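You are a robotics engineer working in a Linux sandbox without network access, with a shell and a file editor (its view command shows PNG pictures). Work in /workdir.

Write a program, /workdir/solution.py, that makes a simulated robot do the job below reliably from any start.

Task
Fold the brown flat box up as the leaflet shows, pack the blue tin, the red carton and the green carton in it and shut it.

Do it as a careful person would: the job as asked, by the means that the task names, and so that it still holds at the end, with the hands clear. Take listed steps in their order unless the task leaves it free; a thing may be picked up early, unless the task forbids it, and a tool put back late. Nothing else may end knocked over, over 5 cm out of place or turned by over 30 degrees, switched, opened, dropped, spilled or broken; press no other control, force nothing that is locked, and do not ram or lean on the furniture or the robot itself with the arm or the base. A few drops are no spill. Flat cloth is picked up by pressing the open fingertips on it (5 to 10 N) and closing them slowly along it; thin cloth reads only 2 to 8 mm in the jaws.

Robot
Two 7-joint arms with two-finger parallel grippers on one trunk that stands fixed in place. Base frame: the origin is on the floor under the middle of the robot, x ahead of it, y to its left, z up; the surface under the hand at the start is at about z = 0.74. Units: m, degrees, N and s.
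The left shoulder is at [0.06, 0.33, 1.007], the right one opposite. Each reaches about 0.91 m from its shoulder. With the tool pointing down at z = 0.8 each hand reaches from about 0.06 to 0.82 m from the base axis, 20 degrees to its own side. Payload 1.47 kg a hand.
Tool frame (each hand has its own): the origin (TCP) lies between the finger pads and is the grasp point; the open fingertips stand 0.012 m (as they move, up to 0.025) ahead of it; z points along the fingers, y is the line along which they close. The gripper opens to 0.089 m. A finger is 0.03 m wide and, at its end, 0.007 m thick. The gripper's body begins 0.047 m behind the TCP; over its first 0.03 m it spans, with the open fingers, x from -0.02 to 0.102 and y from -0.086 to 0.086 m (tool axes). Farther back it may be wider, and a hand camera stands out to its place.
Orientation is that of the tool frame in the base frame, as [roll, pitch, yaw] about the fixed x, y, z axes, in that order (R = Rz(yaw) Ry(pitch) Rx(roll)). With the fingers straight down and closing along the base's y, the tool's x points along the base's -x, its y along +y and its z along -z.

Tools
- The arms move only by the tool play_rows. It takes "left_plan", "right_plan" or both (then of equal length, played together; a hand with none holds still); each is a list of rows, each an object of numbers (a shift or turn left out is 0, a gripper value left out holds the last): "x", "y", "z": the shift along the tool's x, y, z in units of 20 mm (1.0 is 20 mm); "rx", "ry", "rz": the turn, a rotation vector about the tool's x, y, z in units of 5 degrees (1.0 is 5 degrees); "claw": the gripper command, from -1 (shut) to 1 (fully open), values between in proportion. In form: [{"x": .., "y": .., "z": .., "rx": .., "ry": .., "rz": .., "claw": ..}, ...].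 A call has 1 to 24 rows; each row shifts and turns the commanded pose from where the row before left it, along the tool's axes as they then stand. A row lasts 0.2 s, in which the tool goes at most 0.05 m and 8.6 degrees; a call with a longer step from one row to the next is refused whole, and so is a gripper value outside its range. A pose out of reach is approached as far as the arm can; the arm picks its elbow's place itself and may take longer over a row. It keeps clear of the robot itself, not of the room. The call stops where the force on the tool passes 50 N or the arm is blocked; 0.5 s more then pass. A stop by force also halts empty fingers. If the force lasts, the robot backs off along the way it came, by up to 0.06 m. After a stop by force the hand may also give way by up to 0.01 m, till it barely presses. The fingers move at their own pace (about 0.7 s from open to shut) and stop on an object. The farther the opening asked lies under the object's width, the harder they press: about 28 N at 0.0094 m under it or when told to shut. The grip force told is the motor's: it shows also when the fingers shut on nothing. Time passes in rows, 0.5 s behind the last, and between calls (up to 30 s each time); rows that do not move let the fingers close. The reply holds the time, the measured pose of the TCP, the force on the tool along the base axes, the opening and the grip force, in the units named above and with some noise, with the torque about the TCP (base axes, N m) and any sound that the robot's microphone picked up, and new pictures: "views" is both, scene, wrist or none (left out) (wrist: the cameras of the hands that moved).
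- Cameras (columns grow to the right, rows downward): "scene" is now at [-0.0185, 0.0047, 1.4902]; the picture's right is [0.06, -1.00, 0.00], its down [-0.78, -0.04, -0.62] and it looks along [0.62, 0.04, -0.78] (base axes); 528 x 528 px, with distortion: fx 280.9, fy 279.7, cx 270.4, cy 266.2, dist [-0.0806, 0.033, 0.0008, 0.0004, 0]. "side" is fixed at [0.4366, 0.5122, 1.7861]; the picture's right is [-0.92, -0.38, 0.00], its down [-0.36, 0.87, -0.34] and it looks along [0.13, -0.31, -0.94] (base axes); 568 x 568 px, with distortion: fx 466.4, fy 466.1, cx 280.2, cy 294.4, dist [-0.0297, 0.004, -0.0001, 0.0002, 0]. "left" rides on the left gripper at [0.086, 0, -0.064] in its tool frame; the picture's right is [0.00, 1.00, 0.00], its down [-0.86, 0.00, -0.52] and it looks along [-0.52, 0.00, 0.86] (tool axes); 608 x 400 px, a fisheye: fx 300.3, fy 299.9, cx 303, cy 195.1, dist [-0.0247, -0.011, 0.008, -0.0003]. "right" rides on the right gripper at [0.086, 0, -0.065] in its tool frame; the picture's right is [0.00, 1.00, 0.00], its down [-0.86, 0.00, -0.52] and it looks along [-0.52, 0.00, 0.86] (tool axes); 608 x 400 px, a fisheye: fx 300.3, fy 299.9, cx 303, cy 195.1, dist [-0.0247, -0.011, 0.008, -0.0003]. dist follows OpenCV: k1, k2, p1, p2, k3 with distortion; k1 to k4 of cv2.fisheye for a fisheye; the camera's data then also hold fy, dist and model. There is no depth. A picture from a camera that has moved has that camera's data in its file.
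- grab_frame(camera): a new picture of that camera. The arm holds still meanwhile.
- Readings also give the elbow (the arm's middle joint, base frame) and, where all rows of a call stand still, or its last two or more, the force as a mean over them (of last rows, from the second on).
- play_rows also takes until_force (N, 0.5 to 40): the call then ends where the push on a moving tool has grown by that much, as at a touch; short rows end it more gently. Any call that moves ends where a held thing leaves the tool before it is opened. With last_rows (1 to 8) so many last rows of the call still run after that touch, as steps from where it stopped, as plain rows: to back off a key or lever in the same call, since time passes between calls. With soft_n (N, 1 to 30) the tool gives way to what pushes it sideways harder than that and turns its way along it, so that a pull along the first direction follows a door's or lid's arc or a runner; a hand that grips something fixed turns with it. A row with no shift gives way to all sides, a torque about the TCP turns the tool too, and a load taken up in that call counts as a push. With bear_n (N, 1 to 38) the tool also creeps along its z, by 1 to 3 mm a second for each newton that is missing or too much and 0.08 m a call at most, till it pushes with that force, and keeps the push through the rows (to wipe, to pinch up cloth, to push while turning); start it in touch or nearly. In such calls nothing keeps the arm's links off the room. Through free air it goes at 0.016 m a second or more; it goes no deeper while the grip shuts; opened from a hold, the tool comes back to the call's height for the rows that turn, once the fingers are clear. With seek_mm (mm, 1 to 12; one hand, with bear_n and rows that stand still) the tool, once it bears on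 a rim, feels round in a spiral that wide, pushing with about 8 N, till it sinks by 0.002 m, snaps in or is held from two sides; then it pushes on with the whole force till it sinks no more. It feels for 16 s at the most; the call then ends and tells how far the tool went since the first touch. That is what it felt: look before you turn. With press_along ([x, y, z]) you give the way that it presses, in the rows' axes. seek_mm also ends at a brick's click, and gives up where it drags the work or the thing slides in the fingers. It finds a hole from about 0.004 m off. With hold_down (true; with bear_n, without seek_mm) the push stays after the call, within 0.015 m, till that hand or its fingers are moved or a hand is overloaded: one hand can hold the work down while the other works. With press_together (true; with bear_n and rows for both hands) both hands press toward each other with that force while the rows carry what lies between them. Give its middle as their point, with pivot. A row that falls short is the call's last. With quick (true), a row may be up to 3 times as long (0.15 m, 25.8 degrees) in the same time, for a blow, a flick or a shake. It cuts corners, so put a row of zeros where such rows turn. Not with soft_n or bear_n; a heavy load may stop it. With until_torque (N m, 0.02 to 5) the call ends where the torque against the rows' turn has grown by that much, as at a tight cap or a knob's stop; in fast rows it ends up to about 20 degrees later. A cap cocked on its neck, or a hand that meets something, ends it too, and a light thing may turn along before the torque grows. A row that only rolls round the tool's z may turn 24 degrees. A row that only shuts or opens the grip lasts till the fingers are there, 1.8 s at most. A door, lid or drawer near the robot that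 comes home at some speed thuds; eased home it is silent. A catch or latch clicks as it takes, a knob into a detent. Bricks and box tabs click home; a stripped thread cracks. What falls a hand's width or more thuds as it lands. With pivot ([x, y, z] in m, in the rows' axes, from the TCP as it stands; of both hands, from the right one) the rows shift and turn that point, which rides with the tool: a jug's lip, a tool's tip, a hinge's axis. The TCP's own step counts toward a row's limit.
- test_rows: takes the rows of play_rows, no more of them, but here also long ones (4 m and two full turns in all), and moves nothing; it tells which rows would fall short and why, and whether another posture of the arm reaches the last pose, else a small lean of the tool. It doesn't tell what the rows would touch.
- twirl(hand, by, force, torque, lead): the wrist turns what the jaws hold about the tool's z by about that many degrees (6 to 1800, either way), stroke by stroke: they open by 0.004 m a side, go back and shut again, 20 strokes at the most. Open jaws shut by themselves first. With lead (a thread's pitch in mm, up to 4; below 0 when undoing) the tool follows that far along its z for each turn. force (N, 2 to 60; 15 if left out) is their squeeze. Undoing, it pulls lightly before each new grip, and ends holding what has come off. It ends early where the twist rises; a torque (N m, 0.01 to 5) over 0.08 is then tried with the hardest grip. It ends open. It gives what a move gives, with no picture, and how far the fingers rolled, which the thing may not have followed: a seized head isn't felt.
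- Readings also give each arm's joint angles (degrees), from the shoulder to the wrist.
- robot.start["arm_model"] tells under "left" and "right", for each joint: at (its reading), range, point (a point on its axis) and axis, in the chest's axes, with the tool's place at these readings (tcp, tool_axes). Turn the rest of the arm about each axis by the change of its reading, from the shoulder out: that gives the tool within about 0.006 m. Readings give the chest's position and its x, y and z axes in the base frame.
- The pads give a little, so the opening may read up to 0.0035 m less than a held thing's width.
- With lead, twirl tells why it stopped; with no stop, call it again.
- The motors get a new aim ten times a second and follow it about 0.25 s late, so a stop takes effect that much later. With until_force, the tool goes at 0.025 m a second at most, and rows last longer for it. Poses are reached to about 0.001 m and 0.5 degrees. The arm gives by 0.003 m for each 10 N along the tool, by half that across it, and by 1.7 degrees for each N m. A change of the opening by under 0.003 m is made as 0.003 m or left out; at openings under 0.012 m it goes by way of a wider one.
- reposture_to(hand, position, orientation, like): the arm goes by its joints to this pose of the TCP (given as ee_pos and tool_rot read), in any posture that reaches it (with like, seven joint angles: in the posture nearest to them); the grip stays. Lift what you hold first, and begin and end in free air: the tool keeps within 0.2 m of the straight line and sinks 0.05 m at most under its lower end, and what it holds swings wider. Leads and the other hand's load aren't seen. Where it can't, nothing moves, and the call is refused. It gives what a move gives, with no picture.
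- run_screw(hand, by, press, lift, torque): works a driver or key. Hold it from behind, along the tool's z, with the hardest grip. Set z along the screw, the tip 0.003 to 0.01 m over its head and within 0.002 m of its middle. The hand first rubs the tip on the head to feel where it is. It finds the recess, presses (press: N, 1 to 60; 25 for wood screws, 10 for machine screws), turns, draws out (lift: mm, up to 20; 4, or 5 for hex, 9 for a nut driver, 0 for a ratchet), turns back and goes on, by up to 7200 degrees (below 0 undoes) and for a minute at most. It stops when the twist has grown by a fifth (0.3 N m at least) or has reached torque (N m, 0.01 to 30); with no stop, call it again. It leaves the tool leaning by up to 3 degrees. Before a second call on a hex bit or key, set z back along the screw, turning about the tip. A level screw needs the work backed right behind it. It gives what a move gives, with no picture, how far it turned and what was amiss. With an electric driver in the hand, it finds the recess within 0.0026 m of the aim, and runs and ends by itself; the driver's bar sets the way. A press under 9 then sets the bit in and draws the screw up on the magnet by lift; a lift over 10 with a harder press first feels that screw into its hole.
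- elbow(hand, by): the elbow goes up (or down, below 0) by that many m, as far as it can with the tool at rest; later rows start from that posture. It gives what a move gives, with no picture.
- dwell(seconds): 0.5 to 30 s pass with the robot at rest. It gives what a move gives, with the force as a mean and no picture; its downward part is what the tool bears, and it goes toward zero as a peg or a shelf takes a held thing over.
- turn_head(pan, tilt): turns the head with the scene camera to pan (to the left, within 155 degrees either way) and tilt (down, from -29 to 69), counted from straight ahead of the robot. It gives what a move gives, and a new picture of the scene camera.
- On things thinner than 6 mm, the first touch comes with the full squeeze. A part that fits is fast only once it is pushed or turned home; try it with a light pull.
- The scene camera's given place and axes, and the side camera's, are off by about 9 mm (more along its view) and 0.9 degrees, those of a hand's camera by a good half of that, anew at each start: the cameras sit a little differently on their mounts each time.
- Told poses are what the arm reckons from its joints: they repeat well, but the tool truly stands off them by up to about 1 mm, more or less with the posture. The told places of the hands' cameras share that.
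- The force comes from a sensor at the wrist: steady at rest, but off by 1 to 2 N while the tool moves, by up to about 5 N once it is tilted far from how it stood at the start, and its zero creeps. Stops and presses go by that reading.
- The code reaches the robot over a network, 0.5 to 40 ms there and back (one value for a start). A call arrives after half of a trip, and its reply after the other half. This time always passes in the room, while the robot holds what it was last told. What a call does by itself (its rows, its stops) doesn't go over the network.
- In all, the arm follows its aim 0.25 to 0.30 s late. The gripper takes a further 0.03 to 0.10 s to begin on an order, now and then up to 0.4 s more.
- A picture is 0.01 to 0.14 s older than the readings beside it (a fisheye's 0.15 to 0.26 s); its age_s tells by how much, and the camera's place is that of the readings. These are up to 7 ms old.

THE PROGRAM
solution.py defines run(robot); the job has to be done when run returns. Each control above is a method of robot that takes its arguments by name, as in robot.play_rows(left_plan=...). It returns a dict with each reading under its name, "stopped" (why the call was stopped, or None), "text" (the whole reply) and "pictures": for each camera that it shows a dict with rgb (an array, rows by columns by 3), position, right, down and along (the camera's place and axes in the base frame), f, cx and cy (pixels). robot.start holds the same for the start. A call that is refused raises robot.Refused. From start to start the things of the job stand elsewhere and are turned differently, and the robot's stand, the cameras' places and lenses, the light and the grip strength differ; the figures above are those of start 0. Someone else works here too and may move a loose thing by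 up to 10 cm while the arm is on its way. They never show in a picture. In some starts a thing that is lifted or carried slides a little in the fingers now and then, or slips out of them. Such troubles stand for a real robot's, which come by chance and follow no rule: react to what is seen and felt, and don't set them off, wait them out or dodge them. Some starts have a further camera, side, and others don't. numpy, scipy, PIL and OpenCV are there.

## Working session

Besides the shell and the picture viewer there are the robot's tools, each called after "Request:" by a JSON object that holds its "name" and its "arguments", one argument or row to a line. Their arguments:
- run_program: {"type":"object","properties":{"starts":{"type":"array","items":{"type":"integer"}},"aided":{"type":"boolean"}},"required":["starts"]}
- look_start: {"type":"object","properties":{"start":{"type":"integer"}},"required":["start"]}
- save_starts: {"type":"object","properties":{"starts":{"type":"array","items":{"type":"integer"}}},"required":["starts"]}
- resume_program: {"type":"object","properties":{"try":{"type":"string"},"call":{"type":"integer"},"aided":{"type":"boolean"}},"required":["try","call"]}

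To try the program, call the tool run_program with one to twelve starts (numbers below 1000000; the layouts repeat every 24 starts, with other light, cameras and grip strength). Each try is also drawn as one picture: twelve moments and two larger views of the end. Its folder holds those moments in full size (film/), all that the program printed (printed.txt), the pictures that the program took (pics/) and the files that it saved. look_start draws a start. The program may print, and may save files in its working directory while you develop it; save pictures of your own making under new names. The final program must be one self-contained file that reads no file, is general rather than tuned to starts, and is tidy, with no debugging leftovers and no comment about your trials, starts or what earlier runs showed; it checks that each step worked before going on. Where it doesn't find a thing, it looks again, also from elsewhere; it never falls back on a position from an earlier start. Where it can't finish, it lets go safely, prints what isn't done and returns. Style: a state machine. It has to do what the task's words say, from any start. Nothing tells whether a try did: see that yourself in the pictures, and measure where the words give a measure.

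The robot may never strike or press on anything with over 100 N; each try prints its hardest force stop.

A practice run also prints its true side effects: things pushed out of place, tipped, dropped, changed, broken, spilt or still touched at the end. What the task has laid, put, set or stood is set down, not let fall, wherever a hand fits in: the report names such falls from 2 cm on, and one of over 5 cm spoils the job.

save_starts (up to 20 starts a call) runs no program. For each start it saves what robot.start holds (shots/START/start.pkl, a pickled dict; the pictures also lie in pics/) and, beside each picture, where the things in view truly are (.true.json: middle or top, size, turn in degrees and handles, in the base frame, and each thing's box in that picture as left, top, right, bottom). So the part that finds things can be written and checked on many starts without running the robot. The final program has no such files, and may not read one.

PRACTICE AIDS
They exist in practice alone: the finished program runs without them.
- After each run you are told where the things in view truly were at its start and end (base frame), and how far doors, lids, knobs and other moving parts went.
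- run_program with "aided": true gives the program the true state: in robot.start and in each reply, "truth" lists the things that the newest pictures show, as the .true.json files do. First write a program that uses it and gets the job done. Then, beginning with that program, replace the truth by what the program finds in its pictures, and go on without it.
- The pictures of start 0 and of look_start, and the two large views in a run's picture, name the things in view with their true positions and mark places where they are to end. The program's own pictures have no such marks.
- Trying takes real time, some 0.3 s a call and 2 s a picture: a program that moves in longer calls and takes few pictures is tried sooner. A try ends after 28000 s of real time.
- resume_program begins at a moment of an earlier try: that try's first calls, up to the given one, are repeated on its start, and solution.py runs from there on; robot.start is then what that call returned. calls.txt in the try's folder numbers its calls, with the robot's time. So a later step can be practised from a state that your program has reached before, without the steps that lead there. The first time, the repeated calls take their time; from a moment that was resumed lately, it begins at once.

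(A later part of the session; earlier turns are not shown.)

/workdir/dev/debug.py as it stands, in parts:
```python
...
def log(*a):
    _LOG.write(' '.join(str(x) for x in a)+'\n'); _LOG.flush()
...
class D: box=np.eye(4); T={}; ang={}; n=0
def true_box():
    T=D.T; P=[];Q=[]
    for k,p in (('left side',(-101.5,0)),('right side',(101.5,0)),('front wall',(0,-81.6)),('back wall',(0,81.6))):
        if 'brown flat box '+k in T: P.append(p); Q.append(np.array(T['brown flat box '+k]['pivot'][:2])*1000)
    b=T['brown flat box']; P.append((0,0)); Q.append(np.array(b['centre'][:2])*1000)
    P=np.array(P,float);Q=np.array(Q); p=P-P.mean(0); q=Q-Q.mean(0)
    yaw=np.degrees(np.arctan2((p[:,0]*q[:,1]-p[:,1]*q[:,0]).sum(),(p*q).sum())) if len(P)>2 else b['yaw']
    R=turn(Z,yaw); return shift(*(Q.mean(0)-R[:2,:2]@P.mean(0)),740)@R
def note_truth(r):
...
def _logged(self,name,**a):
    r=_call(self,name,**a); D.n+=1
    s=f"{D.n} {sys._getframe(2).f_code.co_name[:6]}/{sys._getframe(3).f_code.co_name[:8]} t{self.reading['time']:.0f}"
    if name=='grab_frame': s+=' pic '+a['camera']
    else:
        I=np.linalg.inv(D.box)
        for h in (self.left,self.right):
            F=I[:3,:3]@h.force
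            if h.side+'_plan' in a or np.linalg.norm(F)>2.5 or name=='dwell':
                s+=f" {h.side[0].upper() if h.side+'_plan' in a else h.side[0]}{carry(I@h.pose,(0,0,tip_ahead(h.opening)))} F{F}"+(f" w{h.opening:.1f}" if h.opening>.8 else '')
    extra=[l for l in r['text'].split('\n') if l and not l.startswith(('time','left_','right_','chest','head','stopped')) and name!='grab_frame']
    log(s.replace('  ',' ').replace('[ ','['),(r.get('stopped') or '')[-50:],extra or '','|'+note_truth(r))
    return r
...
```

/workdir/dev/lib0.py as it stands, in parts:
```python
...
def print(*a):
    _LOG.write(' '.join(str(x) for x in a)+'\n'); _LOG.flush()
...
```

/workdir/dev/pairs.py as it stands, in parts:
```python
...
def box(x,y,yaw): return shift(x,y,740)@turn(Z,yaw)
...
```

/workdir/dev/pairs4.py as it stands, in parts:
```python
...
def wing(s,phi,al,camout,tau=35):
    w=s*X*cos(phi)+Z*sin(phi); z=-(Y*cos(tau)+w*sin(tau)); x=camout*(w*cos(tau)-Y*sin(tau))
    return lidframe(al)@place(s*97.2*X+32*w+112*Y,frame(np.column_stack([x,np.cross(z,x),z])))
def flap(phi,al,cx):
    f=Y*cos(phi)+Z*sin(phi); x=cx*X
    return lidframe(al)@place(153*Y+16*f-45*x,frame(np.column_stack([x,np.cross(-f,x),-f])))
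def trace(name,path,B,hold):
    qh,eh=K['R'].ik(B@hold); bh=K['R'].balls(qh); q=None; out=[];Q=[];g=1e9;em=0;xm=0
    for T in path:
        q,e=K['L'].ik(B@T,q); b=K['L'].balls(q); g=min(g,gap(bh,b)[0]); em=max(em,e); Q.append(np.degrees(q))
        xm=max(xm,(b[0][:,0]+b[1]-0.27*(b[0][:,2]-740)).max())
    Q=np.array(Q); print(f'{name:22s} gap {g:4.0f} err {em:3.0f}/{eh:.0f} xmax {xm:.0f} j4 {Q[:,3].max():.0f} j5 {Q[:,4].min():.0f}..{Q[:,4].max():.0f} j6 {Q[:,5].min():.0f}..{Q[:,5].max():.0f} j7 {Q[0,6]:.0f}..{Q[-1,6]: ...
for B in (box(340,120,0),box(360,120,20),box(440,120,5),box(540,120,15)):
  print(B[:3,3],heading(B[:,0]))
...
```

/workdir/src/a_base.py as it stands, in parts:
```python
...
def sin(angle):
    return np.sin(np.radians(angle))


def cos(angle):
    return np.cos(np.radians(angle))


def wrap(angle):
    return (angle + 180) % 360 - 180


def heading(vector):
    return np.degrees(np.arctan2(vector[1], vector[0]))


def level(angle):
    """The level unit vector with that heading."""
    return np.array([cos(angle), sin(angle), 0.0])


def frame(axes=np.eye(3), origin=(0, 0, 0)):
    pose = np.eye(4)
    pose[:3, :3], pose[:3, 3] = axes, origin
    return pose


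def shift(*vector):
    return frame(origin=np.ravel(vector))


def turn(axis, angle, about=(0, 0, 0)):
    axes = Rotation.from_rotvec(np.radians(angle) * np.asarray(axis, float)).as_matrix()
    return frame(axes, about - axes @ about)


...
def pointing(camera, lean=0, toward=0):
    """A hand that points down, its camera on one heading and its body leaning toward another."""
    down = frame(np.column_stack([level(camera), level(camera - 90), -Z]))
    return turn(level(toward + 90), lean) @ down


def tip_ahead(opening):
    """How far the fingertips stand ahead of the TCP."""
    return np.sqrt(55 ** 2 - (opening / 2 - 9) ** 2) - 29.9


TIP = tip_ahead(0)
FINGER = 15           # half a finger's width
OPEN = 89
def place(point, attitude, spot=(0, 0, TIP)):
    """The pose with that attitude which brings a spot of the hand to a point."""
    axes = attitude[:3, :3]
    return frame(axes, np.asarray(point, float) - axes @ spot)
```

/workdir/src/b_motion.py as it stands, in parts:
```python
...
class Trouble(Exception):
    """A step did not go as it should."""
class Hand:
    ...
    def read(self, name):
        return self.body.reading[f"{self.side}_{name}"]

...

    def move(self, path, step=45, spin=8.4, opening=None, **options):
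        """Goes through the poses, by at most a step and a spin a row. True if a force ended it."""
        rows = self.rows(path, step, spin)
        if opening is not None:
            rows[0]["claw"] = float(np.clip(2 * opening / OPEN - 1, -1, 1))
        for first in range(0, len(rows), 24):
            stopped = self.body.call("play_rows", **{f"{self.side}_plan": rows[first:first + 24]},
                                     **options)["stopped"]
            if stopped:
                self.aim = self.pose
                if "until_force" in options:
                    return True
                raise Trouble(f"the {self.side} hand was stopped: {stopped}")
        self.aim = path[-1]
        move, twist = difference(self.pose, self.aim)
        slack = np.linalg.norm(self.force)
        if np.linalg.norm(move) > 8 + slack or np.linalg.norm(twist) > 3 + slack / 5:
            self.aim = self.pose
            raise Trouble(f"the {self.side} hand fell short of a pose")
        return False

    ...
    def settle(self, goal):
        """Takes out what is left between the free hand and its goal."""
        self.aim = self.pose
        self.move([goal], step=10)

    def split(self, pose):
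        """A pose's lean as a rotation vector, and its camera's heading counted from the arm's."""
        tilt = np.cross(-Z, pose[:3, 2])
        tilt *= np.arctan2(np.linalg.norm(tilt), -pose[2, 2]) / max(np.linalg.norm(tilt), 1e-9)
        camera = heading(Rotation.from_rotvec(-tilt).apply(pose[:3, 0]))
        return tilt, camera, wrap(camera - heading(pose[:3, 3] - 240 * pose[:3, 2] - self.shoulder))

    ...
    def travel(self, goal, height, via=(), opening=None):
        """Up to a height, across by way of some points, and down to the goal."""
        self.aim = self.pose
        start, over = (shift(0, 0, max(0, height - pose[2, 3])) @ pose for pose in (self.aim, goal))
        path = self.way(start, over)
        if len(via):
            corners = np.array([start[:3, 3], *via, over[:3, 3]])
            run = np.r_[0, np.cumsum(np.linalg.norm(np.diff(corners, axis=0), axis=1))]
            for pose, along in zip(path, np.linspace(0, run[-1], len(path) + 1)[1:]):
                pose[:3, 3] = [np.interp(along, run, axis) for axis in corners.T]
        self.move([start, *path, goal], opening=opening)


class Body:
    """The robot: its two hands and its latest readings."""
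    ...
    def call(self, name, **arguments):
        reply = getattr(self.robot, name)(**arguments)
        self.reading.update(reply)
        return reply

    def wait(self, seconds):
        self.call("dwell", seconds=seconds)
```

```bash
cd /workdir/dev && python3 - <<'E'
s=open('pairs4.py').read().split('for B in (box(340')[0].replace('16*f-45*x','16*f+55*X')
s+='''
for B in (box(400,100,0),box(420,100,-10),box(460,100,0),box(540,100,0)):
  print(B[:3,3],heading(B[:,0]))
  hold=place((0,-78,10),pointing(0))
  for al in (60,75):
    for s in (-1,1):
      for co in (1,-1): trace(f'wing {s} al{al} camout{co}',[wing(s,p,al,co,max(0,(p-75)*35/60)) for p in range(0,136,15)],B,hold)
  for cx in (1,): trace(f'flap cx{cx}',[flap(p,max(12,40-p/2),cx) for p in range(0,145,12)],B,hold)
'''
open('pairs5.py','w').write(s)
E
python3 pairs5.py
```

```text
[400. 100. 740.] 0.0
wing -1 al60 camout1   gap   46 err 148/0 xmax 382 j4 170 j5 7..68 j6 69..178 j7 155..153 jump 35
wing -1 al60 camout-1  gap  143 err   0/0 xmax 372 j4 170 j5 8..29 j6 62..78 j7 -18..137 jump 24
wing 1 al60 camout1    gap   83 err   0/0 xmax 580 j4 156 j5 -14..37 j6 21..60 j7 -28..-105 jump 16
wing 1 al60 camout-1   gap  143 err   0/0 xmax 504 j4 156 j5 -14..38 j6 20..60 j7 152..74 jump 16
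wing -1 al75 camout1   gap   23 err   0/0 xmax 380 j4 168 j5 -12..4 j6 57..83 j7 -150..-22 jump 21
wing -1 al75 camout-1  gap   67 err   0/0 xmax 371 j4 168 j5 -1..12 j6 58..83 j7 16..157 jump 22
wing 1 al75 camout1    gap   23 err   0/0 xmax 573 j4 146 j5 -39..20 j6 38..55 j7 -6..-78 jump 19
wing 1 al75 camout-1   gap   67 err 442/0 xmax 496 j4 140 j5 -90..18 j6 52..118 j7 -175..-175 jump 85
flap cx1               gap   22 err   0/0 xmax 541 j4 143 j5 -51..45 j6 36..80 j7 -52..63 jump 22
[420. 100. 740.] -9.999999999999998
wing -1 al60 camout1   gap   27 err 126/0 xmax 402 j4 157 j5 18..77 j6 65..178 j7 146..153 jump 53
wing -1 al60 camout-1  gap  143 err   0/0 xmax 419 j4 157 j5 3..27 j6 61..79 j7 -33..128 jump 24
wing 1 al60 camout1    gap   83 err   0/0 xmax 633 j4 147 j5 -1..37 j6 19..68 j7 -32..-127 jump 18
wing 1 al60 camout-1   gap  143 err   0/0 xmax 560 j4 147 j5 -0..38 j6 19..68 j7 148..53 jump 18
wing -1 al75 camout1   gap   33 err 164/0 xmax 409 j4 159 j5 -27..76 j6 64..178 j7 162..112 jump 50
wing -1 al75 camout-1  gap   67 err   0/0 xmax 399 j4 160 j5 -5..12 j6 58..83 j7 -4..148 jump 24
wing 1 al75 camout1    gap   23 err   0/0 xmax 615 j4 142 j5 -36..21 j6 31..60 j7 -14..-91 jump 19
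wing 1 al75 camout-1   gap   67 err   0/0 xmax 542 j4 142 j5 -36..23 j6 31..61 j7 165..89 jump 19
flap cx1               gap   22 err   0/0 xmax 597 j4 132 j5 -58..44 j6 38..88 j7 -52..59 jump 20
[460. 100. 740.] 0.0
wing -1 al60 camout1   gap   53 err 275/0 xmax 430 j4 160 j5 10..86 j6 60..178 j7 155..153 jump 56
wing -1 al60 camout-1  gap  143 err   0/0 xmax 432 j4 161 j5 7..30 j6 55..78 j7 -21..135 jump 25
wing 1 al60 camout1    gap   83 err   0/0 xmax 640 j4 145 j5 -8..39 j6 19..64 j7 -27..-111 jump 17
wing 1 al60 camout-1   gap  143 err   0/0 xmax 564 j4 145 j5 -8..40 j6 19..64 j7 153..69 jump 17
wing -1 al75 camout1   gap   23 err   0/0 xmax 440 j4 159 j5 -13..6 j6 52..84 j7 -154..-27 jump 22
wing -1 al75 camout-1  gap   67 err   0/0 xmax 431 j4 159 j5 -3..12 j6 53..84 j7 9..154 jump 24
wing 1 al75 camout1    gap   23 err   0/0 xmax 633 j4 136 j5 -36..22 j6 35..59 j7 -7..-83 jump 20
wing 1 al75 camout-1   gap   67 err 330/0 xmax 557 j4 131 j5 -89..7 j6 56..111 j7 -175..-175 jump 42
flap cx1               gap   21 err   0/0 xmax 601 j4 131 j5 -50..48 j6 39..82 j7 -49..57 jump 19
[540. 100. 740.] 0.0
wing -1 al60 camout1   gap   53 err 439/0 xmax 512 j4 146 j5 33..90 j6 56..158 j7 153..175 jump 63
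wing -1 al60 camout-1  gap  143 err   0/0 xmax 512 j4 146 j5 9..33 j6 53..83 j7 -26..132 jump 26
wing 1 al60 camout1    gap   83 err   0/0 xmax 720 j4 129 j5 3..40 j6 21..70 j7 -23..-122 jump 19
wing 1 al60 camout-1   gap  143 err   0/0 xmax 644 j4 129 j5 4..43 j6 21..72 j7 155..58 jump 19
wing -1 al75 camout1   gap   23 err   0/0 xmax 520 j4 146 j5 -12..12 j6 50..88 j7 -158..-32 jump 24
wing -1 al75 camout-1  gap   67 err   0/0 xmax 511 j4 146 j5 -2..15 j6 51..88 j7 2..147 jump 25
wing 1 al75 camout1    gap   23 err   0/0 xmax 713 j4 121 j5 -27..24 j6 33..67 j7 -7..-93 jump 18
wing 1 al75 camout-1   gap   67 err 367/0 xmax 637 j4 116 j5 -88..-1 j6 63..105 j7 -173..-175 jump 28
flap cx1               gap   17 err   0/0 xmax 681 j4 112 j5 -45..51 j6 45..85 j7 -43..47 jump 16
```

```bash
cd /workdir
sed -i "s/not l.startswith(('time','left_','right_','chest','head','stopped'))/not l.startswith(('time','left_','right_','chest','head','stopped','left joints','right joints'))/; s/(r.get('stopped') or '')\[-50:\]/('TOUCH' if 'until_force' in a else r['stopped']) if r.get('stopped') else ''/" dev/debug.py
cat > dev/e2.py <<'E'

HINGE_X, HINGE_Y, WALL = 101.5, 81.6, 48

def lid_frame(back, lid=0):
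    return shift(0, HINGE_Y, 1.5) @ turn(X, back) @ shift(0, WALL, 0) @ turn(X, lid)

def axes(x, z):
    return frame(np.column_stack([x, np.cross(z, x), z]))

class Job:
    def __init__(self, robot):
        self.body = Body(robot); self.L, self.R = self.body.left, self.body.right
        note_truth(robot.start); self.locate()
        self.table = 740
    def locate(self):
        self.box = D.box = true_box(); log('box', self.box[:3,3], round(heading(self.box[:,0]),1))
    def at(self, point, attitude, spot=(0, 0, TIP)):
        return self.box @ place(point, attitude, spot)
    def pic(self, c):
        self.body.call('grab_frame', camera=c)
    def park(self, hand, point, camera):
        hand.travel(self.at(point, pointing(camera)), self.table + 120)
    def hold(self, hand, spot, attitude, force, brace=(0, 0), z=3):
        hand.travel(self.at((*spot, z + 12), attitude), self.table + 120, opening=0)
        if not hand.move([self.at((*spot, z - 7), attitude)], step=3, until_force=3):
            raise Trouble('no floor')
        want = self.box[:3, :3] @ (*brace, force)
        hand.move([shift(0, 0, -0.35 * force) @ hand.aim], step=5)
        for _ in range(3):
            error = hand.force - want
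            if np.linalg.norm(error) < 1.5 + 0.1 * force: break
            hand.move([shift(error * (0.45, 0.45, 0.5)) @ hand.aim], step=5)
    def let_go(self, hand):
        hand.move([shift(0, 0, 1) @ hand.pose, shift(0, 0, 20) @ hand.pose], step=8)
    def raise_panel(self, hand, out, hinge, length, along, camera, squeeze, first, top):
        att = pointing(camera); out = level(out)
        spot = (-FINGER * np.sign(level(camera) @ out), 0, TIP)
        def at(d, z): return self.at(out * (hinge + d) + along + z * Z, att, spot)
        hand.travel(at(length + 5, 8), self.table + 110, opening=0)
        hand.settle(at(length + 5, 4)); hand.settle(at(length + 4, 0.8))
        def arc(a): return at((length - squeeze) * cos(a), 0.8 + (length - squeeze / 2) * sin(a))
        hand.move([arc(0)], step=4)
        hand.move([arc(a) for a in np.linspace(0, first, 12)[1:]])
        z = 0.8 + (length - squeeze / 2) * sin(first)
        hand.move([at(length * cos(first) + 8, z), at(length + 5, z), at(length + 5, 3)], step=max(8, length / 8))
        def push(a): return at(length * cos(a) + 1.5 * sin(a) - 2 * cos(a), np.clip(length * sin(a) - 10, 3, top))
        hand.move([push(a) for a in range(10, 91, 5)], step=20)
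    def fold_side(self, hand, s, y0, y1):
        att, spot = pointing(180), (FINGER * s, 0, TIP)
        self.raise_panel(hand, 90 - 90 * s, HINGE_X, WALL, y0 * Y, 180, 11, 55, 36)
        def at(x, y, z): return self.at((s * x, y, z), att, spot)
        def over(a): return at(HINGE_X + 38 * cos(a) + 1.5 * sin(a), y1, 1.5 + 38 * sin(a) - 1.5 * cos(a))
        hand.move([at(103, y1, 36)] + [over(a) for a in (100, 110, 120, 130, 139)], step=15)
        self.body.wait(6)
        hand.move([over(a) for a in (120, 105, 90)] + [at(125, y1, 38)])
    def drag(self, hand, target):
        grip = place((-HINGE_X, 0, 20), pointing(90))
        hand.travel(self.box @ shift(-4, 0, 0) @ grip, self.table + 110, opening=45)
        hand.grip(0)
        self.locate()
        hand.move([target @ np.linalg.inv(self.box) @ hand.aim], step=15, spin=4)
        hand.grip(40)
        self.locate()
    def fold_ear(self, hand, s, e, att):
        def at(a):
            d = np.array([-s * sin(a), e * cos(a), 0]); n = np.array([s * cos(a), e * sin(a), 0])
            corner = np.array([np.clip(3 * n[0], -1, 1) * 11, np.clip(3 * n[1], -1, 1) * 15, 0])
            return self.at(np.array([s * 107, e * 78.2, 40]) + 33 * d + 1.5 * n + corner, att, (0, 0, TIP - 16))
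        hand.travel(self.at((s * 138, e * 108, 40), att, (0, 0, TIP - 16)), self.table + 90, opening=0)
        hand.move([at(a) for a in (0, 15, 30, 45, 60, 75, 90, 105, 120, 135, 145, 154)])
        self.body.wait(6)
        hand.move([at(a) for a in (130, 110, 90, 75)])
    def fold_front(self, hand):
        self.raise_panel(hand, -90, HINGE_Y, 102, 0 * X, -90, 8, 42, 82)
        att = pointing(0)
        hand.move([self.at((0, -93, 82), att)])
        w = 42
        edge = (0, -(w / 2 + 7), tip_ahead(w))
        def over(b): return self.at((0, -81.6 + 6.9 * sin(b / 2) + 30 * sin(b) - 1.5 * cos(b), 49.5 + 6.9 * cos(b / 2) + 30 * cos(b) + 1.5 * sin(b)), att, edge)
        hand.move([over(0)], step=6, opening=w)
        hand.move([over(b) for b in (15, 30, 45)])
        hand.move([over(b) for b in (60, 75, 90)])
        def down(z): return self.at((0, -65, z), att, (0, 0, tip_ahead(w)))
        hand.move([down(52), down(35)], step=5)
        hand.move([down(10)], step=5)
        self.pic('left'); self.pic('right')
        self.let_go(self.L)
        hand.grip(0)
        self.pic('left')
    def raise_back(self, hand):
        self.raise_panel(hand, 90, HINGE_Y, 241, 0 * X, 90, 5, 35, 227)
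        def at(y, z): return self.at((0, y, z), pointing(90), (-FINGER, 0, TIP))
        hand.move([at(50, 222)], step=15)
        self.body.wait(4)
        hand.move([at(82, 227), at(150, 215), at(215, 185), at(290, 160)], step=20)
    def fold_wing(self, hand, s):
        b0, l0 = D.T['brown flat box back wall']['now'], D.T['brown flat box lid']['now']
        def at(phi, back=0):
            k = np.clip((phi - 70) / 55, 0, 1); m = np.clip(phi / 60, 0, 1); tau = 6 + 29 * k
            w = s * X * cos(phi) + Z * sin(phi); z = -(Y * cos(tau) + w * sin(tau))
            lid = lid_frame(b0 + m * (max(b0, 52) - b0), l0)
            return self.box @ lid @ place(s * 97.2 * X + (27 + 5 * k) * w + (122 - 8 * k + back) * Y, axes(Y * sin(tau) - w * cos(tau), z))
        hand.travel(at(0, 50), self.table + 250, opening=60)
        hand.move([at(0)], step=15)
        hand.grip(0)
        hand.move([at(p) for p in range(7, 71, 7)])
        hand.move([at(p) for p in range(75, 137, 5)])
        self.body.wait(6)
        hand.move([at(p) for p in range(128, 75, -7)])
        hand.grip(30)
        hand.move([at(79, 60)], step=15)
    def fold_flap(self, hand):
        b0, l0 = D.T['brown flat box back wall']['now'], D.T['brown flat box lid']['now']
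        def at(phi, b, back=0):
            f = Y * cos(phi) + Z * sin(phi)
            return self.box @ lid_frame(b, l0) @ place(153 * Y + (16 + back) * f + 55 * X, axes(X, -f))
        hand.travel(at(0, b0, 45), self.table + 250, opening=60)
        hand.move([at(0, b0)], step=15)
        hand.grip(0)
        def low(phi): return max(10 - l0, b0 - phi / 2)
        hand.move([at(p, low(p)) for p in range(7, 92, 7)])
        hand.move([at(p, low(p)) for p in range(95, 144, 6)])
        self.body.wait(6)
        hand.move([at(p, low(143) + (143 - p) * 0.3) for p in range(136, 83, -7)])
        hand.grip(30)
        hand.move([at(87, low(143) + 17, 60)], step=15)
    def pack(self, hand, name, xy):
        t = D.G[name]; w, h = 1000 * t['size'][1], 1000 * t['size'][2]
        cam = 90 + wrap(2 * (t['yaw'] - 89)) / 2 - 1
        top = np.array(t['centre']) * 1000 + Z * h / 2
        pick = place(top - 11 * Z, pointing(cam), (0, 0, tip_ahead(w)))
        hand.travel(shift(0, 0, 25) @ pick, self.table + 100, opening=w + 16)
        hand.move([pick], step=10)
        hand.grip(w - 7)
        put = self.at((*xy, 3 + h - 11), pointing(0 if cam < 90 else 180), (0, 0, tip_ahead(w)))
        hand.travel(shift(0, 0, 5) @ put, self.table + 85)
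        hand.move([shift(0, 0, -3) @ put], step=3, until_force=2)
        hand.grip(w + 5)
        hand.move([shift(0, 0, 60) @ put], step=20)
    def shut(self, L, R):
        R.grip(0)
        att = pointing(-90, 35, -90); edge = (-FINGER, 0, TIP)
        R.travel(self.at((0, -69, 72), att, edge), self.table + 120)
        R.move([self.at((0, -69, 52), att, edge)], step=3, until_force=3)
        R.move([shift(0, 0, -4) @ R.aim])
        att = pointing(90, 25, 90)
        def at(y, z): return self.at((0, y, z), att, edge)
        L.travel(at(300, 35), self.table + 230, opening=0)
        L.move([at(200, 100), at(83, 140)], step=15)
        def arc(t, u): return at(HINGE_Y - u * sin(t) + 1.5 * cos(t), 49.5 + u * cos(t) + 1.5 * sin(t))
        L.move([arc(t, 90) for t in range(5, 31, 5)])
        L.move([arc(t, 90) for t in range(35, 61, 5)])
        self.pic('right')
        L.move([arc(t, 90) for t in range(63, 73, 3)])
        L.move([arc(t, 90) for t in range(75, 82, 3)])
        L.move([arc(t, 90) for t in (84,)])
        self.pic('right')
        R.move([self.box @ shift(0, -30, 25) @ np.linalg.inv(self.box) @ R.aim], step=10)
        L.move([arc(t, 90) for t in (87, 90)])
        L.move([shift(0, 0, -6) @ L.aim], step=2)
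        self.body.wait(8)
        self.let_go(L)
        self.body.wait(5)
        self.pic('right'); self.pic('left')

def tray(j, L, R):
        j.hold(L, (30, 15), pointing(-45, 25, 45), 32, (2, 0))
        j.fold_side(R, -1, 10, -35)
        j.let_go(L); j.park(L, (60, 220, 130), 0)
        j.drag(R, shift(440, 210, 740) @ turn(Z, 4))
        j.hold(R, (-20, -35), pointing(145, 25, 240), 32, (-2, 0))
        j.fold_side(L, 1, -25, 35)
        j.locate()
        att = pointing(90, 15, 20)
        j.fold_ear(L, 1, -1, att); j.fold_ear(L, 1, 1, att); j.fold_ear(L, -1, 1, att)
        j.park(L, (0, 160, 120), 60)
        j.let_go(R); j.park(R, (-100, -170, 120), 0)
        j.locate()
        j.hold(L, (0, 45), pointing(-30, 25, 90), 26, (0, 2))
        j.fold_ear(R, -1, -1, pointing(-90))
        j.locate()
        j.fold_front(R)

def lid(j, L, R):
        j.park(L, (0, 260, 120), 60)
        j.locate()
        R.move([shift(440, 105, 740) @ np.linalg.inv(j.box) @ R.aim], step=15, spin=4)
        j.locate()
        j.raise_back(L)
        j.fold_wing(L, -1); j.fold_wing(L, 1); j.fold_flap(L)
        j.park(L, (0, 300, 230), 60)

def rest(j, L, R):
        R.grip(30); R.move([shift(0, 0, 70) @ R.aim]); j.locate()
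        j.pack(R, 'blue tin', (0, 36)); j.pack(R, 'red carton', (-36, -31)); j.pack(R, 'green carton', (52, -31))
        j.locate()
        j.shut(L, R)

def run(robot):
    j = Job(robot); L, R = j.L, j.R
    D.G = dict(D.T)
    try:
        tray(j, L, R); lid(j, L, R); rest(j, L, R)
    except Trouble as e:
        log('TROUBLE', e, L.read('joint angles'), R.read('joint angles'))
    log(D.ang, round(time.time() - _T0))
E
cat src/a_base.py src/b_motion.py dev/debug.py dev/e2.py > solution.py && python3 -c "import solution" && rm -f log.txt
```

```text
(no output)
```

Request:
{"name": "run_program", "arguments": {
  "starts": [16],
  "aided": true
}}

```text
start 16: the program ran to its end; ended at 163 s after 63 calls; force stops 0; side effects: parcel is still touched; picture: runs/013_start16/film.png
truly, at the start (base frame, m): brown flat box middle [0.449, 0.211, 0.741], turned 0.0 degrees; blue tin middle [0.43, -0.228, 0.755], turned -11.0 degrees; brown flat box inside top [0.449, 0.213, 0.743], turned 0.0 degrees; red carton middle [0.449, -0.146, 0.756], turned -16.0 degrees; green carton middle [0.467, -0.07, 0.755], turned -16.0 degrees; goods board middle [0.448, -0.152, 0.743], turned -13.0 degrees; brown flat box left side middle [0.323, 0.211, 0.741], turned to 0.0 degrees (shut 90.0, open 0.0); brown flat box front wall middle [0.449, 0.105, 0.741], turned to -0.0 degrees (shut 90.0, open 0.0); brown flat box back wall middle [0.449, 0.317, 0.741], turned to -0.0 degrees (shut 90.0, open 0.0); brown flat box wall top middle [0.449, 0.078, 0.741], turned to -0.0 degrees (shut 90.0, open 0.0); brown flat box left front ear middle [0.323, 0.104, 0.741], turned to -0.0 degrees (shut 90.0, open 0.0); brown flat box left back ear middle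 [0.324, 0.316, 0.741], turned to 0.0 degrees (shut 90.0, open 0.0); brown flat box inner wall middle [0.449, 0.051, 0.741], turned to 0.0 degrees (shut 90.0, open 0.0); brown flat box right side middle [0.575, 0.211, 0.741], turned to 0.0 degrees (shut 90.0, open 0.0); brown flat box right front ear middle [0.574, 0.103, 0.741], turned to -0.0 degrees (shut 90.0, open 0.0); brown flat box right back ear middle [0.574, 0.316, 0.741], turned to 0.0 degrees (shut 90.0, open 0.0)
truly, at the end (base frame, m): brown flat box middle [0.503, 0.301, 0.741], turned 58.0 degrees; blue tin middle [0.43, -0.228, 0.755], turned -11.0 degrees; brown flat box inside top [0.501, 0.302, 0.743], turned 58.0 degrees; red carton middle [0.449, -0.146, 0.756], turned -16.0 degrees; green carton middle [0.467, -0.07, 0.755], turned -16.0 degrees; brown flat box back wall middle [0.412, 0.356, 0.741], turned to 0.1 degrees (shut 90.0, open 0.0); brown flat box left front ear middle [0.529, 0.139, 0.75], turned to 0.5 degrees (shut 90.0, open 0.0); brown flat box front wall middle [0.593, 0.246, 0.742], turned to 0.0 degrees (shut 90.0, open 0.0); brown flat box wall top middle [0.616, 0.231, 0.742], turned to -0.1 degrees (shut 90.0, open 0.0); brown flat box inner wall middle [0.639, 0.217, 0.742], turned to 0.0 degrees (shut 90.0, open 0.0); brown flat box left back ear middle [0.348, 0.25, 0.75], turned to 0.5 degrees (shut 90.0, open 0.0); brown flat box right back ear middle [0.479, 0.463, 0.742], turned to 0.1 degrees (shut 90.0, open 0.0); brown flat box left side middle [0.438, 0.195, 0.749], turned to 19.3 degrees (shut 90.0, open 0.0); brown flat box right side middle [0.568, 0.408, 0.742], turned to 0.1 degrees (shut 90.0, open 0.0); brown flat box lid middle [0.327, 0.409, 0.742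], turned to -0.1 degrees (shut 90.0, open 0.0); brown flat box right lid wing middle [0.385, 0.509, 0.742], turned to 0.2 degrees (shut 90.0, open 0.0)
truly, parts that move: brown flat box left side turns from 90 (shut) to 0 (open) degrees: 0 at the start, -0.2 to 135.3 on the way, 19.3 at the end; brown flat box front wall turns from 90 (shut) to 0 (open) degrees: -0 at the start, -0 to 1 on the way, 0 at the end; brown flat box back wall turns from 90 (shut) to 0 (open) degrees: -0 at the start, -0.1 to 0.7 on the way, 0.1 at the end; brown flat box wall top turns from 90 (shut) to 0 (open) degrees: -0 at the start, -0.1 to 0.3 on the way, -0.1 at the end; brown flat box left front ear turns from 90 (shut) to 0 (open) degrees: -0 at the start, -1.9 to 0.6 on the way, 0.5 at the end; brown flat box left back ear turns from 90 (shut) to 0 (open) degrees: 0 at the start, -1.9 to 0.5 on the way, 0.5 at the end; brown flat box inner wall turns from 90 (shut) to 0 (open) degrees: 0 at the start, 0 to 0.1 on the way, 0 at the end; brown flat box right side turns from 90 (shut) to 0 (open) degrees: 0 at the start, 0 to 0.2 on the way, 0.1 at the end
```

```bash
cd /workdir && ./L | head -44; ./L | tail -3
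```

```text
## /workdir/runs/013_start16
box [448.8 211.  740. ] 0.0
1 travel/hold t6 L[29.8 15.6 14.7] F[-0.3 0. -0.1]   | box[0. 0.] 0.0
2 hold/tray t7 L[29.7 15.4 4.9] F[-0.2 0.3 1. ] TOUCH  | box[0. 0.] 0.0
3 hold/tray t8 L[29.9 15.1 3.5] F[-9.2 1.6 24.2]   | box[0. 0.] 0.0
4 hold/tray t9 L[29.9 15.  3.4] F[-3.7 1.2 27.6]   | box[0. 0.] 0.0
5 hold/tray t10 L[29.9 15.  3.4] F[-1. -0.5 31.8]   | box[0. 0.] 0.0
6 travel/raise_pa t14 l[29.9 15.1 3.4] F[-0.8 -0.3 31.9] R[-170.1  10.4  7.8] F[0.  0. -0.2]   | box[0. 0.] 0.0
7 settle/raise_pa t15 l[29.9 15.1 3.4] F[-0.8 -0.4 31.6] R[-169.3  9.3  3.8] F[0. 0.1 0.2]   | box[0. 0.] 0.0
8 settle/raise_pa t16 l[29.9 15.1 3.4] F[-1. -0.5 31.7] R[-168.5  9.8  0.8] F[0.2 0. -0.1]   | box[0. 0.] 0.0
9 raise_/fold_sid t17 l[30. 15.1 3.4] F[0. -0.3 30.5] R[-164.  10.3  0.9] F[-12.9 -4.9  4.5]   | box[0.  0.2] 0.0
10 raise_/fold_sid t20 l[30.6 15.2 3.4] F[0.9 -0.2 30.3] R[-146.8  11.5  37.8] F[-12.4 -5.8  7.5]   | LS=50 box[0.8 0.4] -0.3
11 raise_/fold_sid t22 l[30.6 15.3 3.4] F[0.2 -0.4 31.3] R[-169.4  11.   3.4] F[-0.1 0.1 0.1]   | LS=20 box[0.8 0.4] -0.3
12 raise_/fold_sid t26 l[30.7 15.3 3.4] F[0.4 -0.3 31. ] R[-119.3  11.8  37.6] F[-3.6 0.1 1.4]   | LS=87 box[0.8 0.4] -0.3
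13 fold_s/tray t29 l[30.7 15.3 3.4] F[0.4 -0.3 31.1] R[-91.1 -34.3 28.4] F[-5.3 -0.8 2.3]   | LS=135 box[0.8 0.4] -0.3
14 fold_s/tray t35 l[30.7 15.3 3.4] F[0.5 -0.3 30.9] r[-90.8 -34.3 28.2] F[-4.8 -0.5 2. ]   | LFE=-2 LBE=-2 box[0.8 0.4] -0.3
15 fold_s/tray t37 l[30.7 15.3 3.4] F[0.1 -0.3 31.3] R[-139.9 -34.2  38.4] F[0. -0.1 -0.2]   | LS=79 box[0.8 0.4] -0.3
16 let_go/tray t38 L[30.4 14.3 23. ] F[-0.3 -0.1 -0.2]   | box[0.8 0.4] -0.3
17 travel/park t41 L[59.3 220.7 130.2] F[-0.1 -0.1 0.1]   | box[0.8 0.3] -0.4
18 travel/drag t45 R[-104.9  0.2  20.7] F[0.1 0. -0.1] w45.1   | box[0.8 0.3] -0.4
19 grip/drag t46 R[-105.1  -0.2  19. ] F[0.3 -0.1 -0.1] w2.8   | LS=90 box[-3.9  0.7] -0.1
box [444.9 211.7 740. ] -0.1
20 drag/tray t47 R[-106.  -9.9  19.1] F[0.1 0.1 0.1] w2.8   | box[-4.8 -1.6] 4.2
21 grip/drag t48 R[-106.  -10.  19.7] F[0.1 0. -0.1] w39.9   | LS=79 box[-4.8 -1.6] 4.2
box [440.1 210.1 740. ] 4.1
22 travel/hold t51 R[-19.1 -35.1 18.1] F[-0.8 -1.9 4.2] w3.8   | LS=24 FW=1 box[66.3 80.3] 53.4 tilt3 z0.746
23 hold/tray t52 R[-19.8 -35.6  4.7] F[-0.5 -0.6 1.5] TOUCH  | LS=2 LFE=-0 LBE=-0 LW=1 box[68.2 84. ] 53.7 tilt2 z0.745
24 hold/tray t53 R[-18.6 -34.  3.8] F[-5. -5.4 16.6]   | LS=1 box[68.1 85.8] 54.4 tilt1 z0.743
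25 hold/tray t54 R[-18.4 -34.  3.4] F[-6.4 -5.3 25.2]   | box[68.1 85.8] 54.4 tilt1 z0.743
26 hold/tray t55 R[-18.3 -34.  3.1] F[-4.4 -3. 27.2]   | box[68.1 85.8] 54.4 tilt1 z0.743
27 hold/tray t56 R[-18.3 -34.1  3.1] F[-2.9 -0.6 28.6]   | box[68.1 85.8] 54.4 tilt1 z0.743
28 travel/raise_pa t61 L[169.2 -25.1 85.9] F[0. 0.2 0.2] r[-18.4 -34.1  3.1] F[-3. -0.6 28.7]   | LS=-0 RFE=1 box[68.1 85.8] 54.4
29 travel/raise_pa t62 L[169.2 -25.5  7.7] F[-0.3 -0.7 -0.2] r[-18.4 -34.1  3.1] F[-2.8 -0.4 28.3]   | box[68.1 85.8] 54.4
30 settle/raise_pa t63 L[170.2 -24.9  4.3] F[-0.1 0.  0. ] r[-18.4 -34.1  3.1] F[-2.7 -0.4 28.4]   | FW=0 box[68.1 85.8] 54.4
31 settle/raise_pa t64 L[168.7 -24.6  3.1] F[1.6 0.4 2.8] r[-18.4 -34.1  3.1] F[-2.8 -0.4 28.5]   | box[68.1 85.8] 54.4
32 raise_/fold_sid t65 L[154.7 -24.8  3.1] F[2. 0.5 3.4] r[-18.4 -34.1  3.1] F[-2.9 -0.6 28.6]   | box[68.1 85.8] 54.4
33 raise_/fold_sid t68 L[137.5 -25.1 35.6] F[-0.1 0. -0.2] r[-18.4 -34.1  3.1] F[-2.8 -0.5 28.4]   | box[68.1 85.8] 54.4
34 raise_/fold_sid t70 L[168.7 -24.5  3.2] F[0.1 0.3 0.7] r[-18.4 -34.1  3.1] F[-3.1 -0.7 28.9]   | box[68.1 85.8] 54.4
35 raise_/fold_sid t74 L[117.4 -24.3 35.9] F[-0.1 -0.1 -0.1] r[-18.4 -34.1  3.1] F[-3. -0.7 28.7]   | box[68.3 85.8] 54.5
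36 fold_s/tray t77 L[88.3 35.7 27.5] F[0.2 -0.1 0.2] r[-18.4 -34.1  3.1] F[-2.9 -0.6 28.7]   | box[68.3 85.8] 54.5
37 fold_s/tray t83 l[88.4 35.9 27.5] F[0. 0. 0.] r[-18.3 -34.1  3.1] F[-2.8 -0.5 28.4]   | box[68.5 85.8] 54.4
38 fold_s/tray t84 L[140.1 35.8 37.3] F[-0.4 0. -0.2] r[-18.3 -34.1  3.1] F[-3. -0.6 28.7]   | box[68.5 85.8] 54.4
box [502.2 300.6 740. ] 58.5
39 travel/fold_ear t90 L[74. -100.1  66.2] F[-0.1 0. -0.1] r[-148.   0.7  3.1] F[-2.1 2. 28.7]   | box[ 0. -0.] 0.0
63 travel/raise_pa t163 l[0.9 45.7 6.1] F[-0.6 2.5 23.1] R[-70.7 -118.4  85.1] F[0.1 -0. -0.5]  ['right hand out of reach, approached as far as the arm can: row 3 (row 3: the arm is stretched; short by 0.012 m and 0.0 degrees)'] | box[0. 0.] -0.0
TROUBLE the right hand fell short of a pose [144.2, -9.9, -140.2, 149.6, 87.3, 5.5, -55.4] [51.0, 71.5, -26.2, 25.9, 24.8, 85.1, 71.5]
{'LS': 19.3, 'LFE': -0.0, 'LBE': -0.0, 'FW': 0.0, 'LW': 1.1, 'RFE': 1.2} 509
```

```bash
cd /workdir && python3 - <<'E'
s=open('src/b_motion.py').read()
s=s.replace('''    def move(self, path, step=45, spin=8.4, opening=None, **options):
        """Goes through the poses, by at most a step and a spin a row. True if a force ended it."""
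        rows = self.rows(path, step, spin)
        if opening is not None:
            rows[0]["claw"] = float(np.clip(2 * opening / OPEN - 1, -1, 1))
''','''    def move(self, path, step=45, spin=8.4, opening=None, after=0, **options):
        """Goes through the poses, by at most a step and a spin a row. True if a force ended it.

        The jaws set out for the opening once so many poses lie behind.
        """
        rows = self.rows(path, step, spin)
        if opening is not None:
            row = rows[len(self.rows(path[:after], step, spin))]
            row["claw"] = float(np.clip(2 * opening / OPEN - 1, -1, 1))
''')
s=s.replace("self.move([start, *path, goal], opening=opening)","self.move([start, *path, goal], opening=opening, after=1)")
open('src/b_motion.py','w').write(s)
s=open('dev/debug.py').read()
s+='''
_init=Body.__init__
def _init2(self,robot):
    robot.start.setdefault('arm_model',{'left':{'point':[[0.06,0.33,0]]},'right':{'point':[[0.06,-0.33,0]]}})
    robot.start.setdefault('chest position',[0,0,1.007])
    _init(self,robot)
Body.__init__=_init2
'''
open('dev/debug.py','w').write(s)
s=open('dev/e2.py').read()
s=s[:s.index('def tray(')]+'''
STEPS = """
j.hold(L, (30, 15), pointing(-45, 25, 45), 32, (2, 0))
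j.fold_side(R, -1, 10, -35); j.let_go(L); j.park(L, (60, 220, 130), 0)
j.drag(R, shift(440, 210, 740) @ turn(Z, 4))
j.hold(R, (-20, -35), pointing(145, 25, 240), 32, (-2, 0))
j.fold_side(L, 1, -25, 35); j.locate()
j.fold_ear(L, 1, -1, pointing(90, 15, 20)); j.fold_ear(L, 1, 1, pointing(90, 15, 20)); j.fold_ear(L, -1, 1, pointing(90, 15, 20))
j.park(L, (0, 160, 120), 60); j.let_go(R); j.park(R, (-100, -170, 120), 0); j.locate()
j.hold(L, (0, 45), pointing(-30, 25, 90), 26, (0, 2))
j.fold_ear(R, -1, -1, pointing(-90)); j.locate()
j.fold_front(R)
j.park(L, (0, 260, 120), 60); j.locate(); R.move([shift(440, 105, 740) @ np.linalg.inv(j.box) @ R.aim], step=15, spin=4); j.locate()
j.raise_back(L)
j.fold_wing(L, -1)
j.fold_wing(L, 1)
j.fold_flap(L); j.park(L, (0, 300, 230), 60)
R.grip(30); R.move([shift(0, 0, 70) @ R.aim]); j.locate()
j.pack(R, 'blue tin', (0, 36)); j.pack(R, 'red carton', (-36, -31)); j.pack(R, 'green carton', (52, -31)); j.locate()
j.shut(L, R)
""".strip().split('\\n')
FIRST = 3
def run(robot):
    j = Job(robot); L, R = j.L, j.R
    D.G = {'blue tin': dict(centre=[0.43, -0.228, 0.7555], size=[0.124, 0.056, 0.019], yaw=-11), 'red carton': dict(centre=[0.449, -0.146, 0.756], size=[0.096, 0.046, 0.02], yaw=-16), 'green carton': dict(centre=[0.467, -0.07, 0.755], size=[0.062, 0.042, 0.018], yaw=-16)}
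    try:
        for i, s in list(enumerate(STEPS))[FIRST:]:
            log('== step', i, s[:40]); exec(s)
            if np.linalg.norm(true_box()[:2, 3] - j.box[:2, 3]) > 25: raise Trouble('box moved')
    except Exception as e:
        log('TROUBLE', repr(e), L.read('joint angles'), R.read('joint angles'))
    log(D.ang, round(time.time() - _T0))
'''
s=s.replace("        cam = 90 + wrap(2 * (t['yaw'] - 89)) / 2 - 1\n","        cam = wrap(2 * t['yaw']) / 2\n").replace("pointing(0 if cam < 90 else 180)","pointing(0)")
open('dev/e2.py','w').write(s)
E
cat > B <<'E'
#!/bin/bash
cd /workdir; cat src/a_base.py src/b_motion.py dev/debug.py dev/$1.py > solution.py && python3 -c "import solution" && rm -f log.txt; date
E
chmod +x B; ./B e2; sed -n 19,24p runs/013_start16/calls.txt | cut -c1-150
```

```text
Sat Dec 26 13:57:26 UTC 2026
19 45.8 s play_rows
20 46.7 s play_rows
21 47.9 s play_rows
22 50.8 s play_rows
23 52.0 s play_rows
24 53.1 s play_rows
```

Request:
{"name": "resume_program", "arguments": {
  "try": "013_start16",
  "call": 21,
  "aided": true
}}

```text
start 16: the program ran to its end; ended at 194 s after 61 calls; force stops 0; side effects: parcel front is still touched; parcel roll is still touched; parcel inner is still touched; picture: runs/014_start16/film.png
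truly, at the start (base frame, m): brown flat box middle [0.449, 0.211, 0.741], turned 0.0 degrees; blue tin middle [0.43, -0.228, 0.755], turned -11.0 degrees; brown flat box inside top [0.449, 0.213, 0.743], turned 0.0 degrees; red carton middle [0.449, -0.146, 0.756], turned -16.0 degrees; green carton middle [0.467, -0.07, 0.755], turned -16.0 degrees; goods board middle [0.448, -0.152, 0.743], turned -13.0 degrees; brown flat box left side middle [0.323, 0.211, 0.741], turned to 0.0 degrees (shut 90.0, open 0.0); brown flat box front wall middle [0.449, 0.105, 0.741], turned to -0.0 degrees (shut 90.0, open 0.0); brown flat box back wall middle [0.449, 0.317, 0.741], turned to -0.0 degrees (shut 90.0, open 0.0); brown flat box wall top middle [0.449, 0.078, 0.741], turned to -0.0 degrees (shut 90.0, open 0.0); brown flat box left front ear middle [0.323, 0.104, 0.741], turned to -0.0 degrees (shut 90.0, open 0.0); brown flat box left back ear middle [0.324, 0.316, 0.741], turned to 0.0 degrees (shut 90.0, open 0.0); brown flat box inner wall middle [0.449, 0.051, 0.741], turned to 0.0 degrees (shut 90.0, open 0.0); brown flat box right side middle [0.575, 0.211, 0.741], turned to 0.0 degrees (shut 90.0, open 0.0); brown flat box right front ear middle [0.574, 0.103, 0.741], turned to -0.0 degrees (shut 90.0, open 0.0); brown flat box right back ear middle [0.574, 0.316, 0.741], turned to 0.0 degrees (shut 90.0, open 0.0)
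truly, at the end (base frame, m): brown flat box middle [0.449, 0.186, 0.741], turned 0.0 degrees; blue tin middle [0.43, -0.228, 0.755], turned -11.0 degrees; brown flat box inside top [0.449, 0.187, 0.743], turned 0.0 degrees; red carton middle [0.449, -0.146, 0.756], turned -16.0 degrees; green carton middle [0.467, -0.07, 0.755], turned -16.0 degrees; brown flat box wall top middle [0.449, 0.092, 0.787], turned to 101.0 degrees (shut 90.0, open 0.0); brown flat box front wall middle [0.449, 0.096, 0.764], turned to 71.0 degrees (shut 90.0, open 0.0); brown flat box inner wall middle [0.449, 0.119, 0.787], turned to 9.3 degrees (shut 90.0, open 0.0); brown flat box left front ear middle [0.352, 0.132, 0.77], turned to 147.2 degrees (shut 90.0, open 0.0); brown flat box right front ear middle [0.575, 0.079, 0.742], turned to 0.7 degrees (shut 90.0, open 0.0); brown flat box lid flap middle [0.447, 0.488, 0.742], turned to 0.0 degrees (shut 90.0, open 0.0); brown flat box left side middle [0.337, 0.185, 0.764], turned to 65.5 degrees (shut 90.0, open 0.0); brown flat box lid middle [0.448, 0.392, 0.741], turned to -0.0 degrees (shut 90.0, open 0.0); brown flat box right side middle [0.574, 0.186, 0.742], turned to 0.3 degrees (shut 90.0, open 0.0); brown flat box left back ear middle [0.361, 0.262, 0.774], turned to 93.1 degrees (shut 90.0, open 0.0); brown flat box left lid wing middle [0.332, 0.394, 0.742], turned to 0.2 degrees (shut 90.0, open 0.0)
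truly, parts that move: brown flat box left side turns from 90 (shut) to 0 (open) degrees: 0 at the start, 0 to 135.3 on the way, 65.5 at the end; brown flat box front wall turns from 90 (shut) to 0 (open) degrees: -0 at the start, -0 to 107.2 on the way, 71 at the end; brown flat box back wall turns from 90 (shut) to 0 (open) degrees: -0 at the start, -0.1 to 0.1 on the way, -0 at the end; brown flat box wall top turns from 90 (shut) to 0 (open) degrees: -0 at the start, -0.7 to 101 on the way, 101 at the end; brown flat box left front ear turns from 90 (shut) to 0 (open) degrees: -0 at the start, -1.9 to 150.4 on the way, 147.2 at the end; brown flat box left back ear turns from 90 (shut) to 0 (open) degrees: 0 at the start, -1.9 to 159.6 on the way, 93.1 at the end; brown flat box inner wall turns from 90 (shut) to 0 (open) degrees: 0 at the start, -0.4 to 13.3 on the way, 9.3 at the end; brown flat box right side turns from 90 (shut) to 0 (open) degrees: 0 at the start, 0 to 0.3 on the way, 0.3 at the end
```

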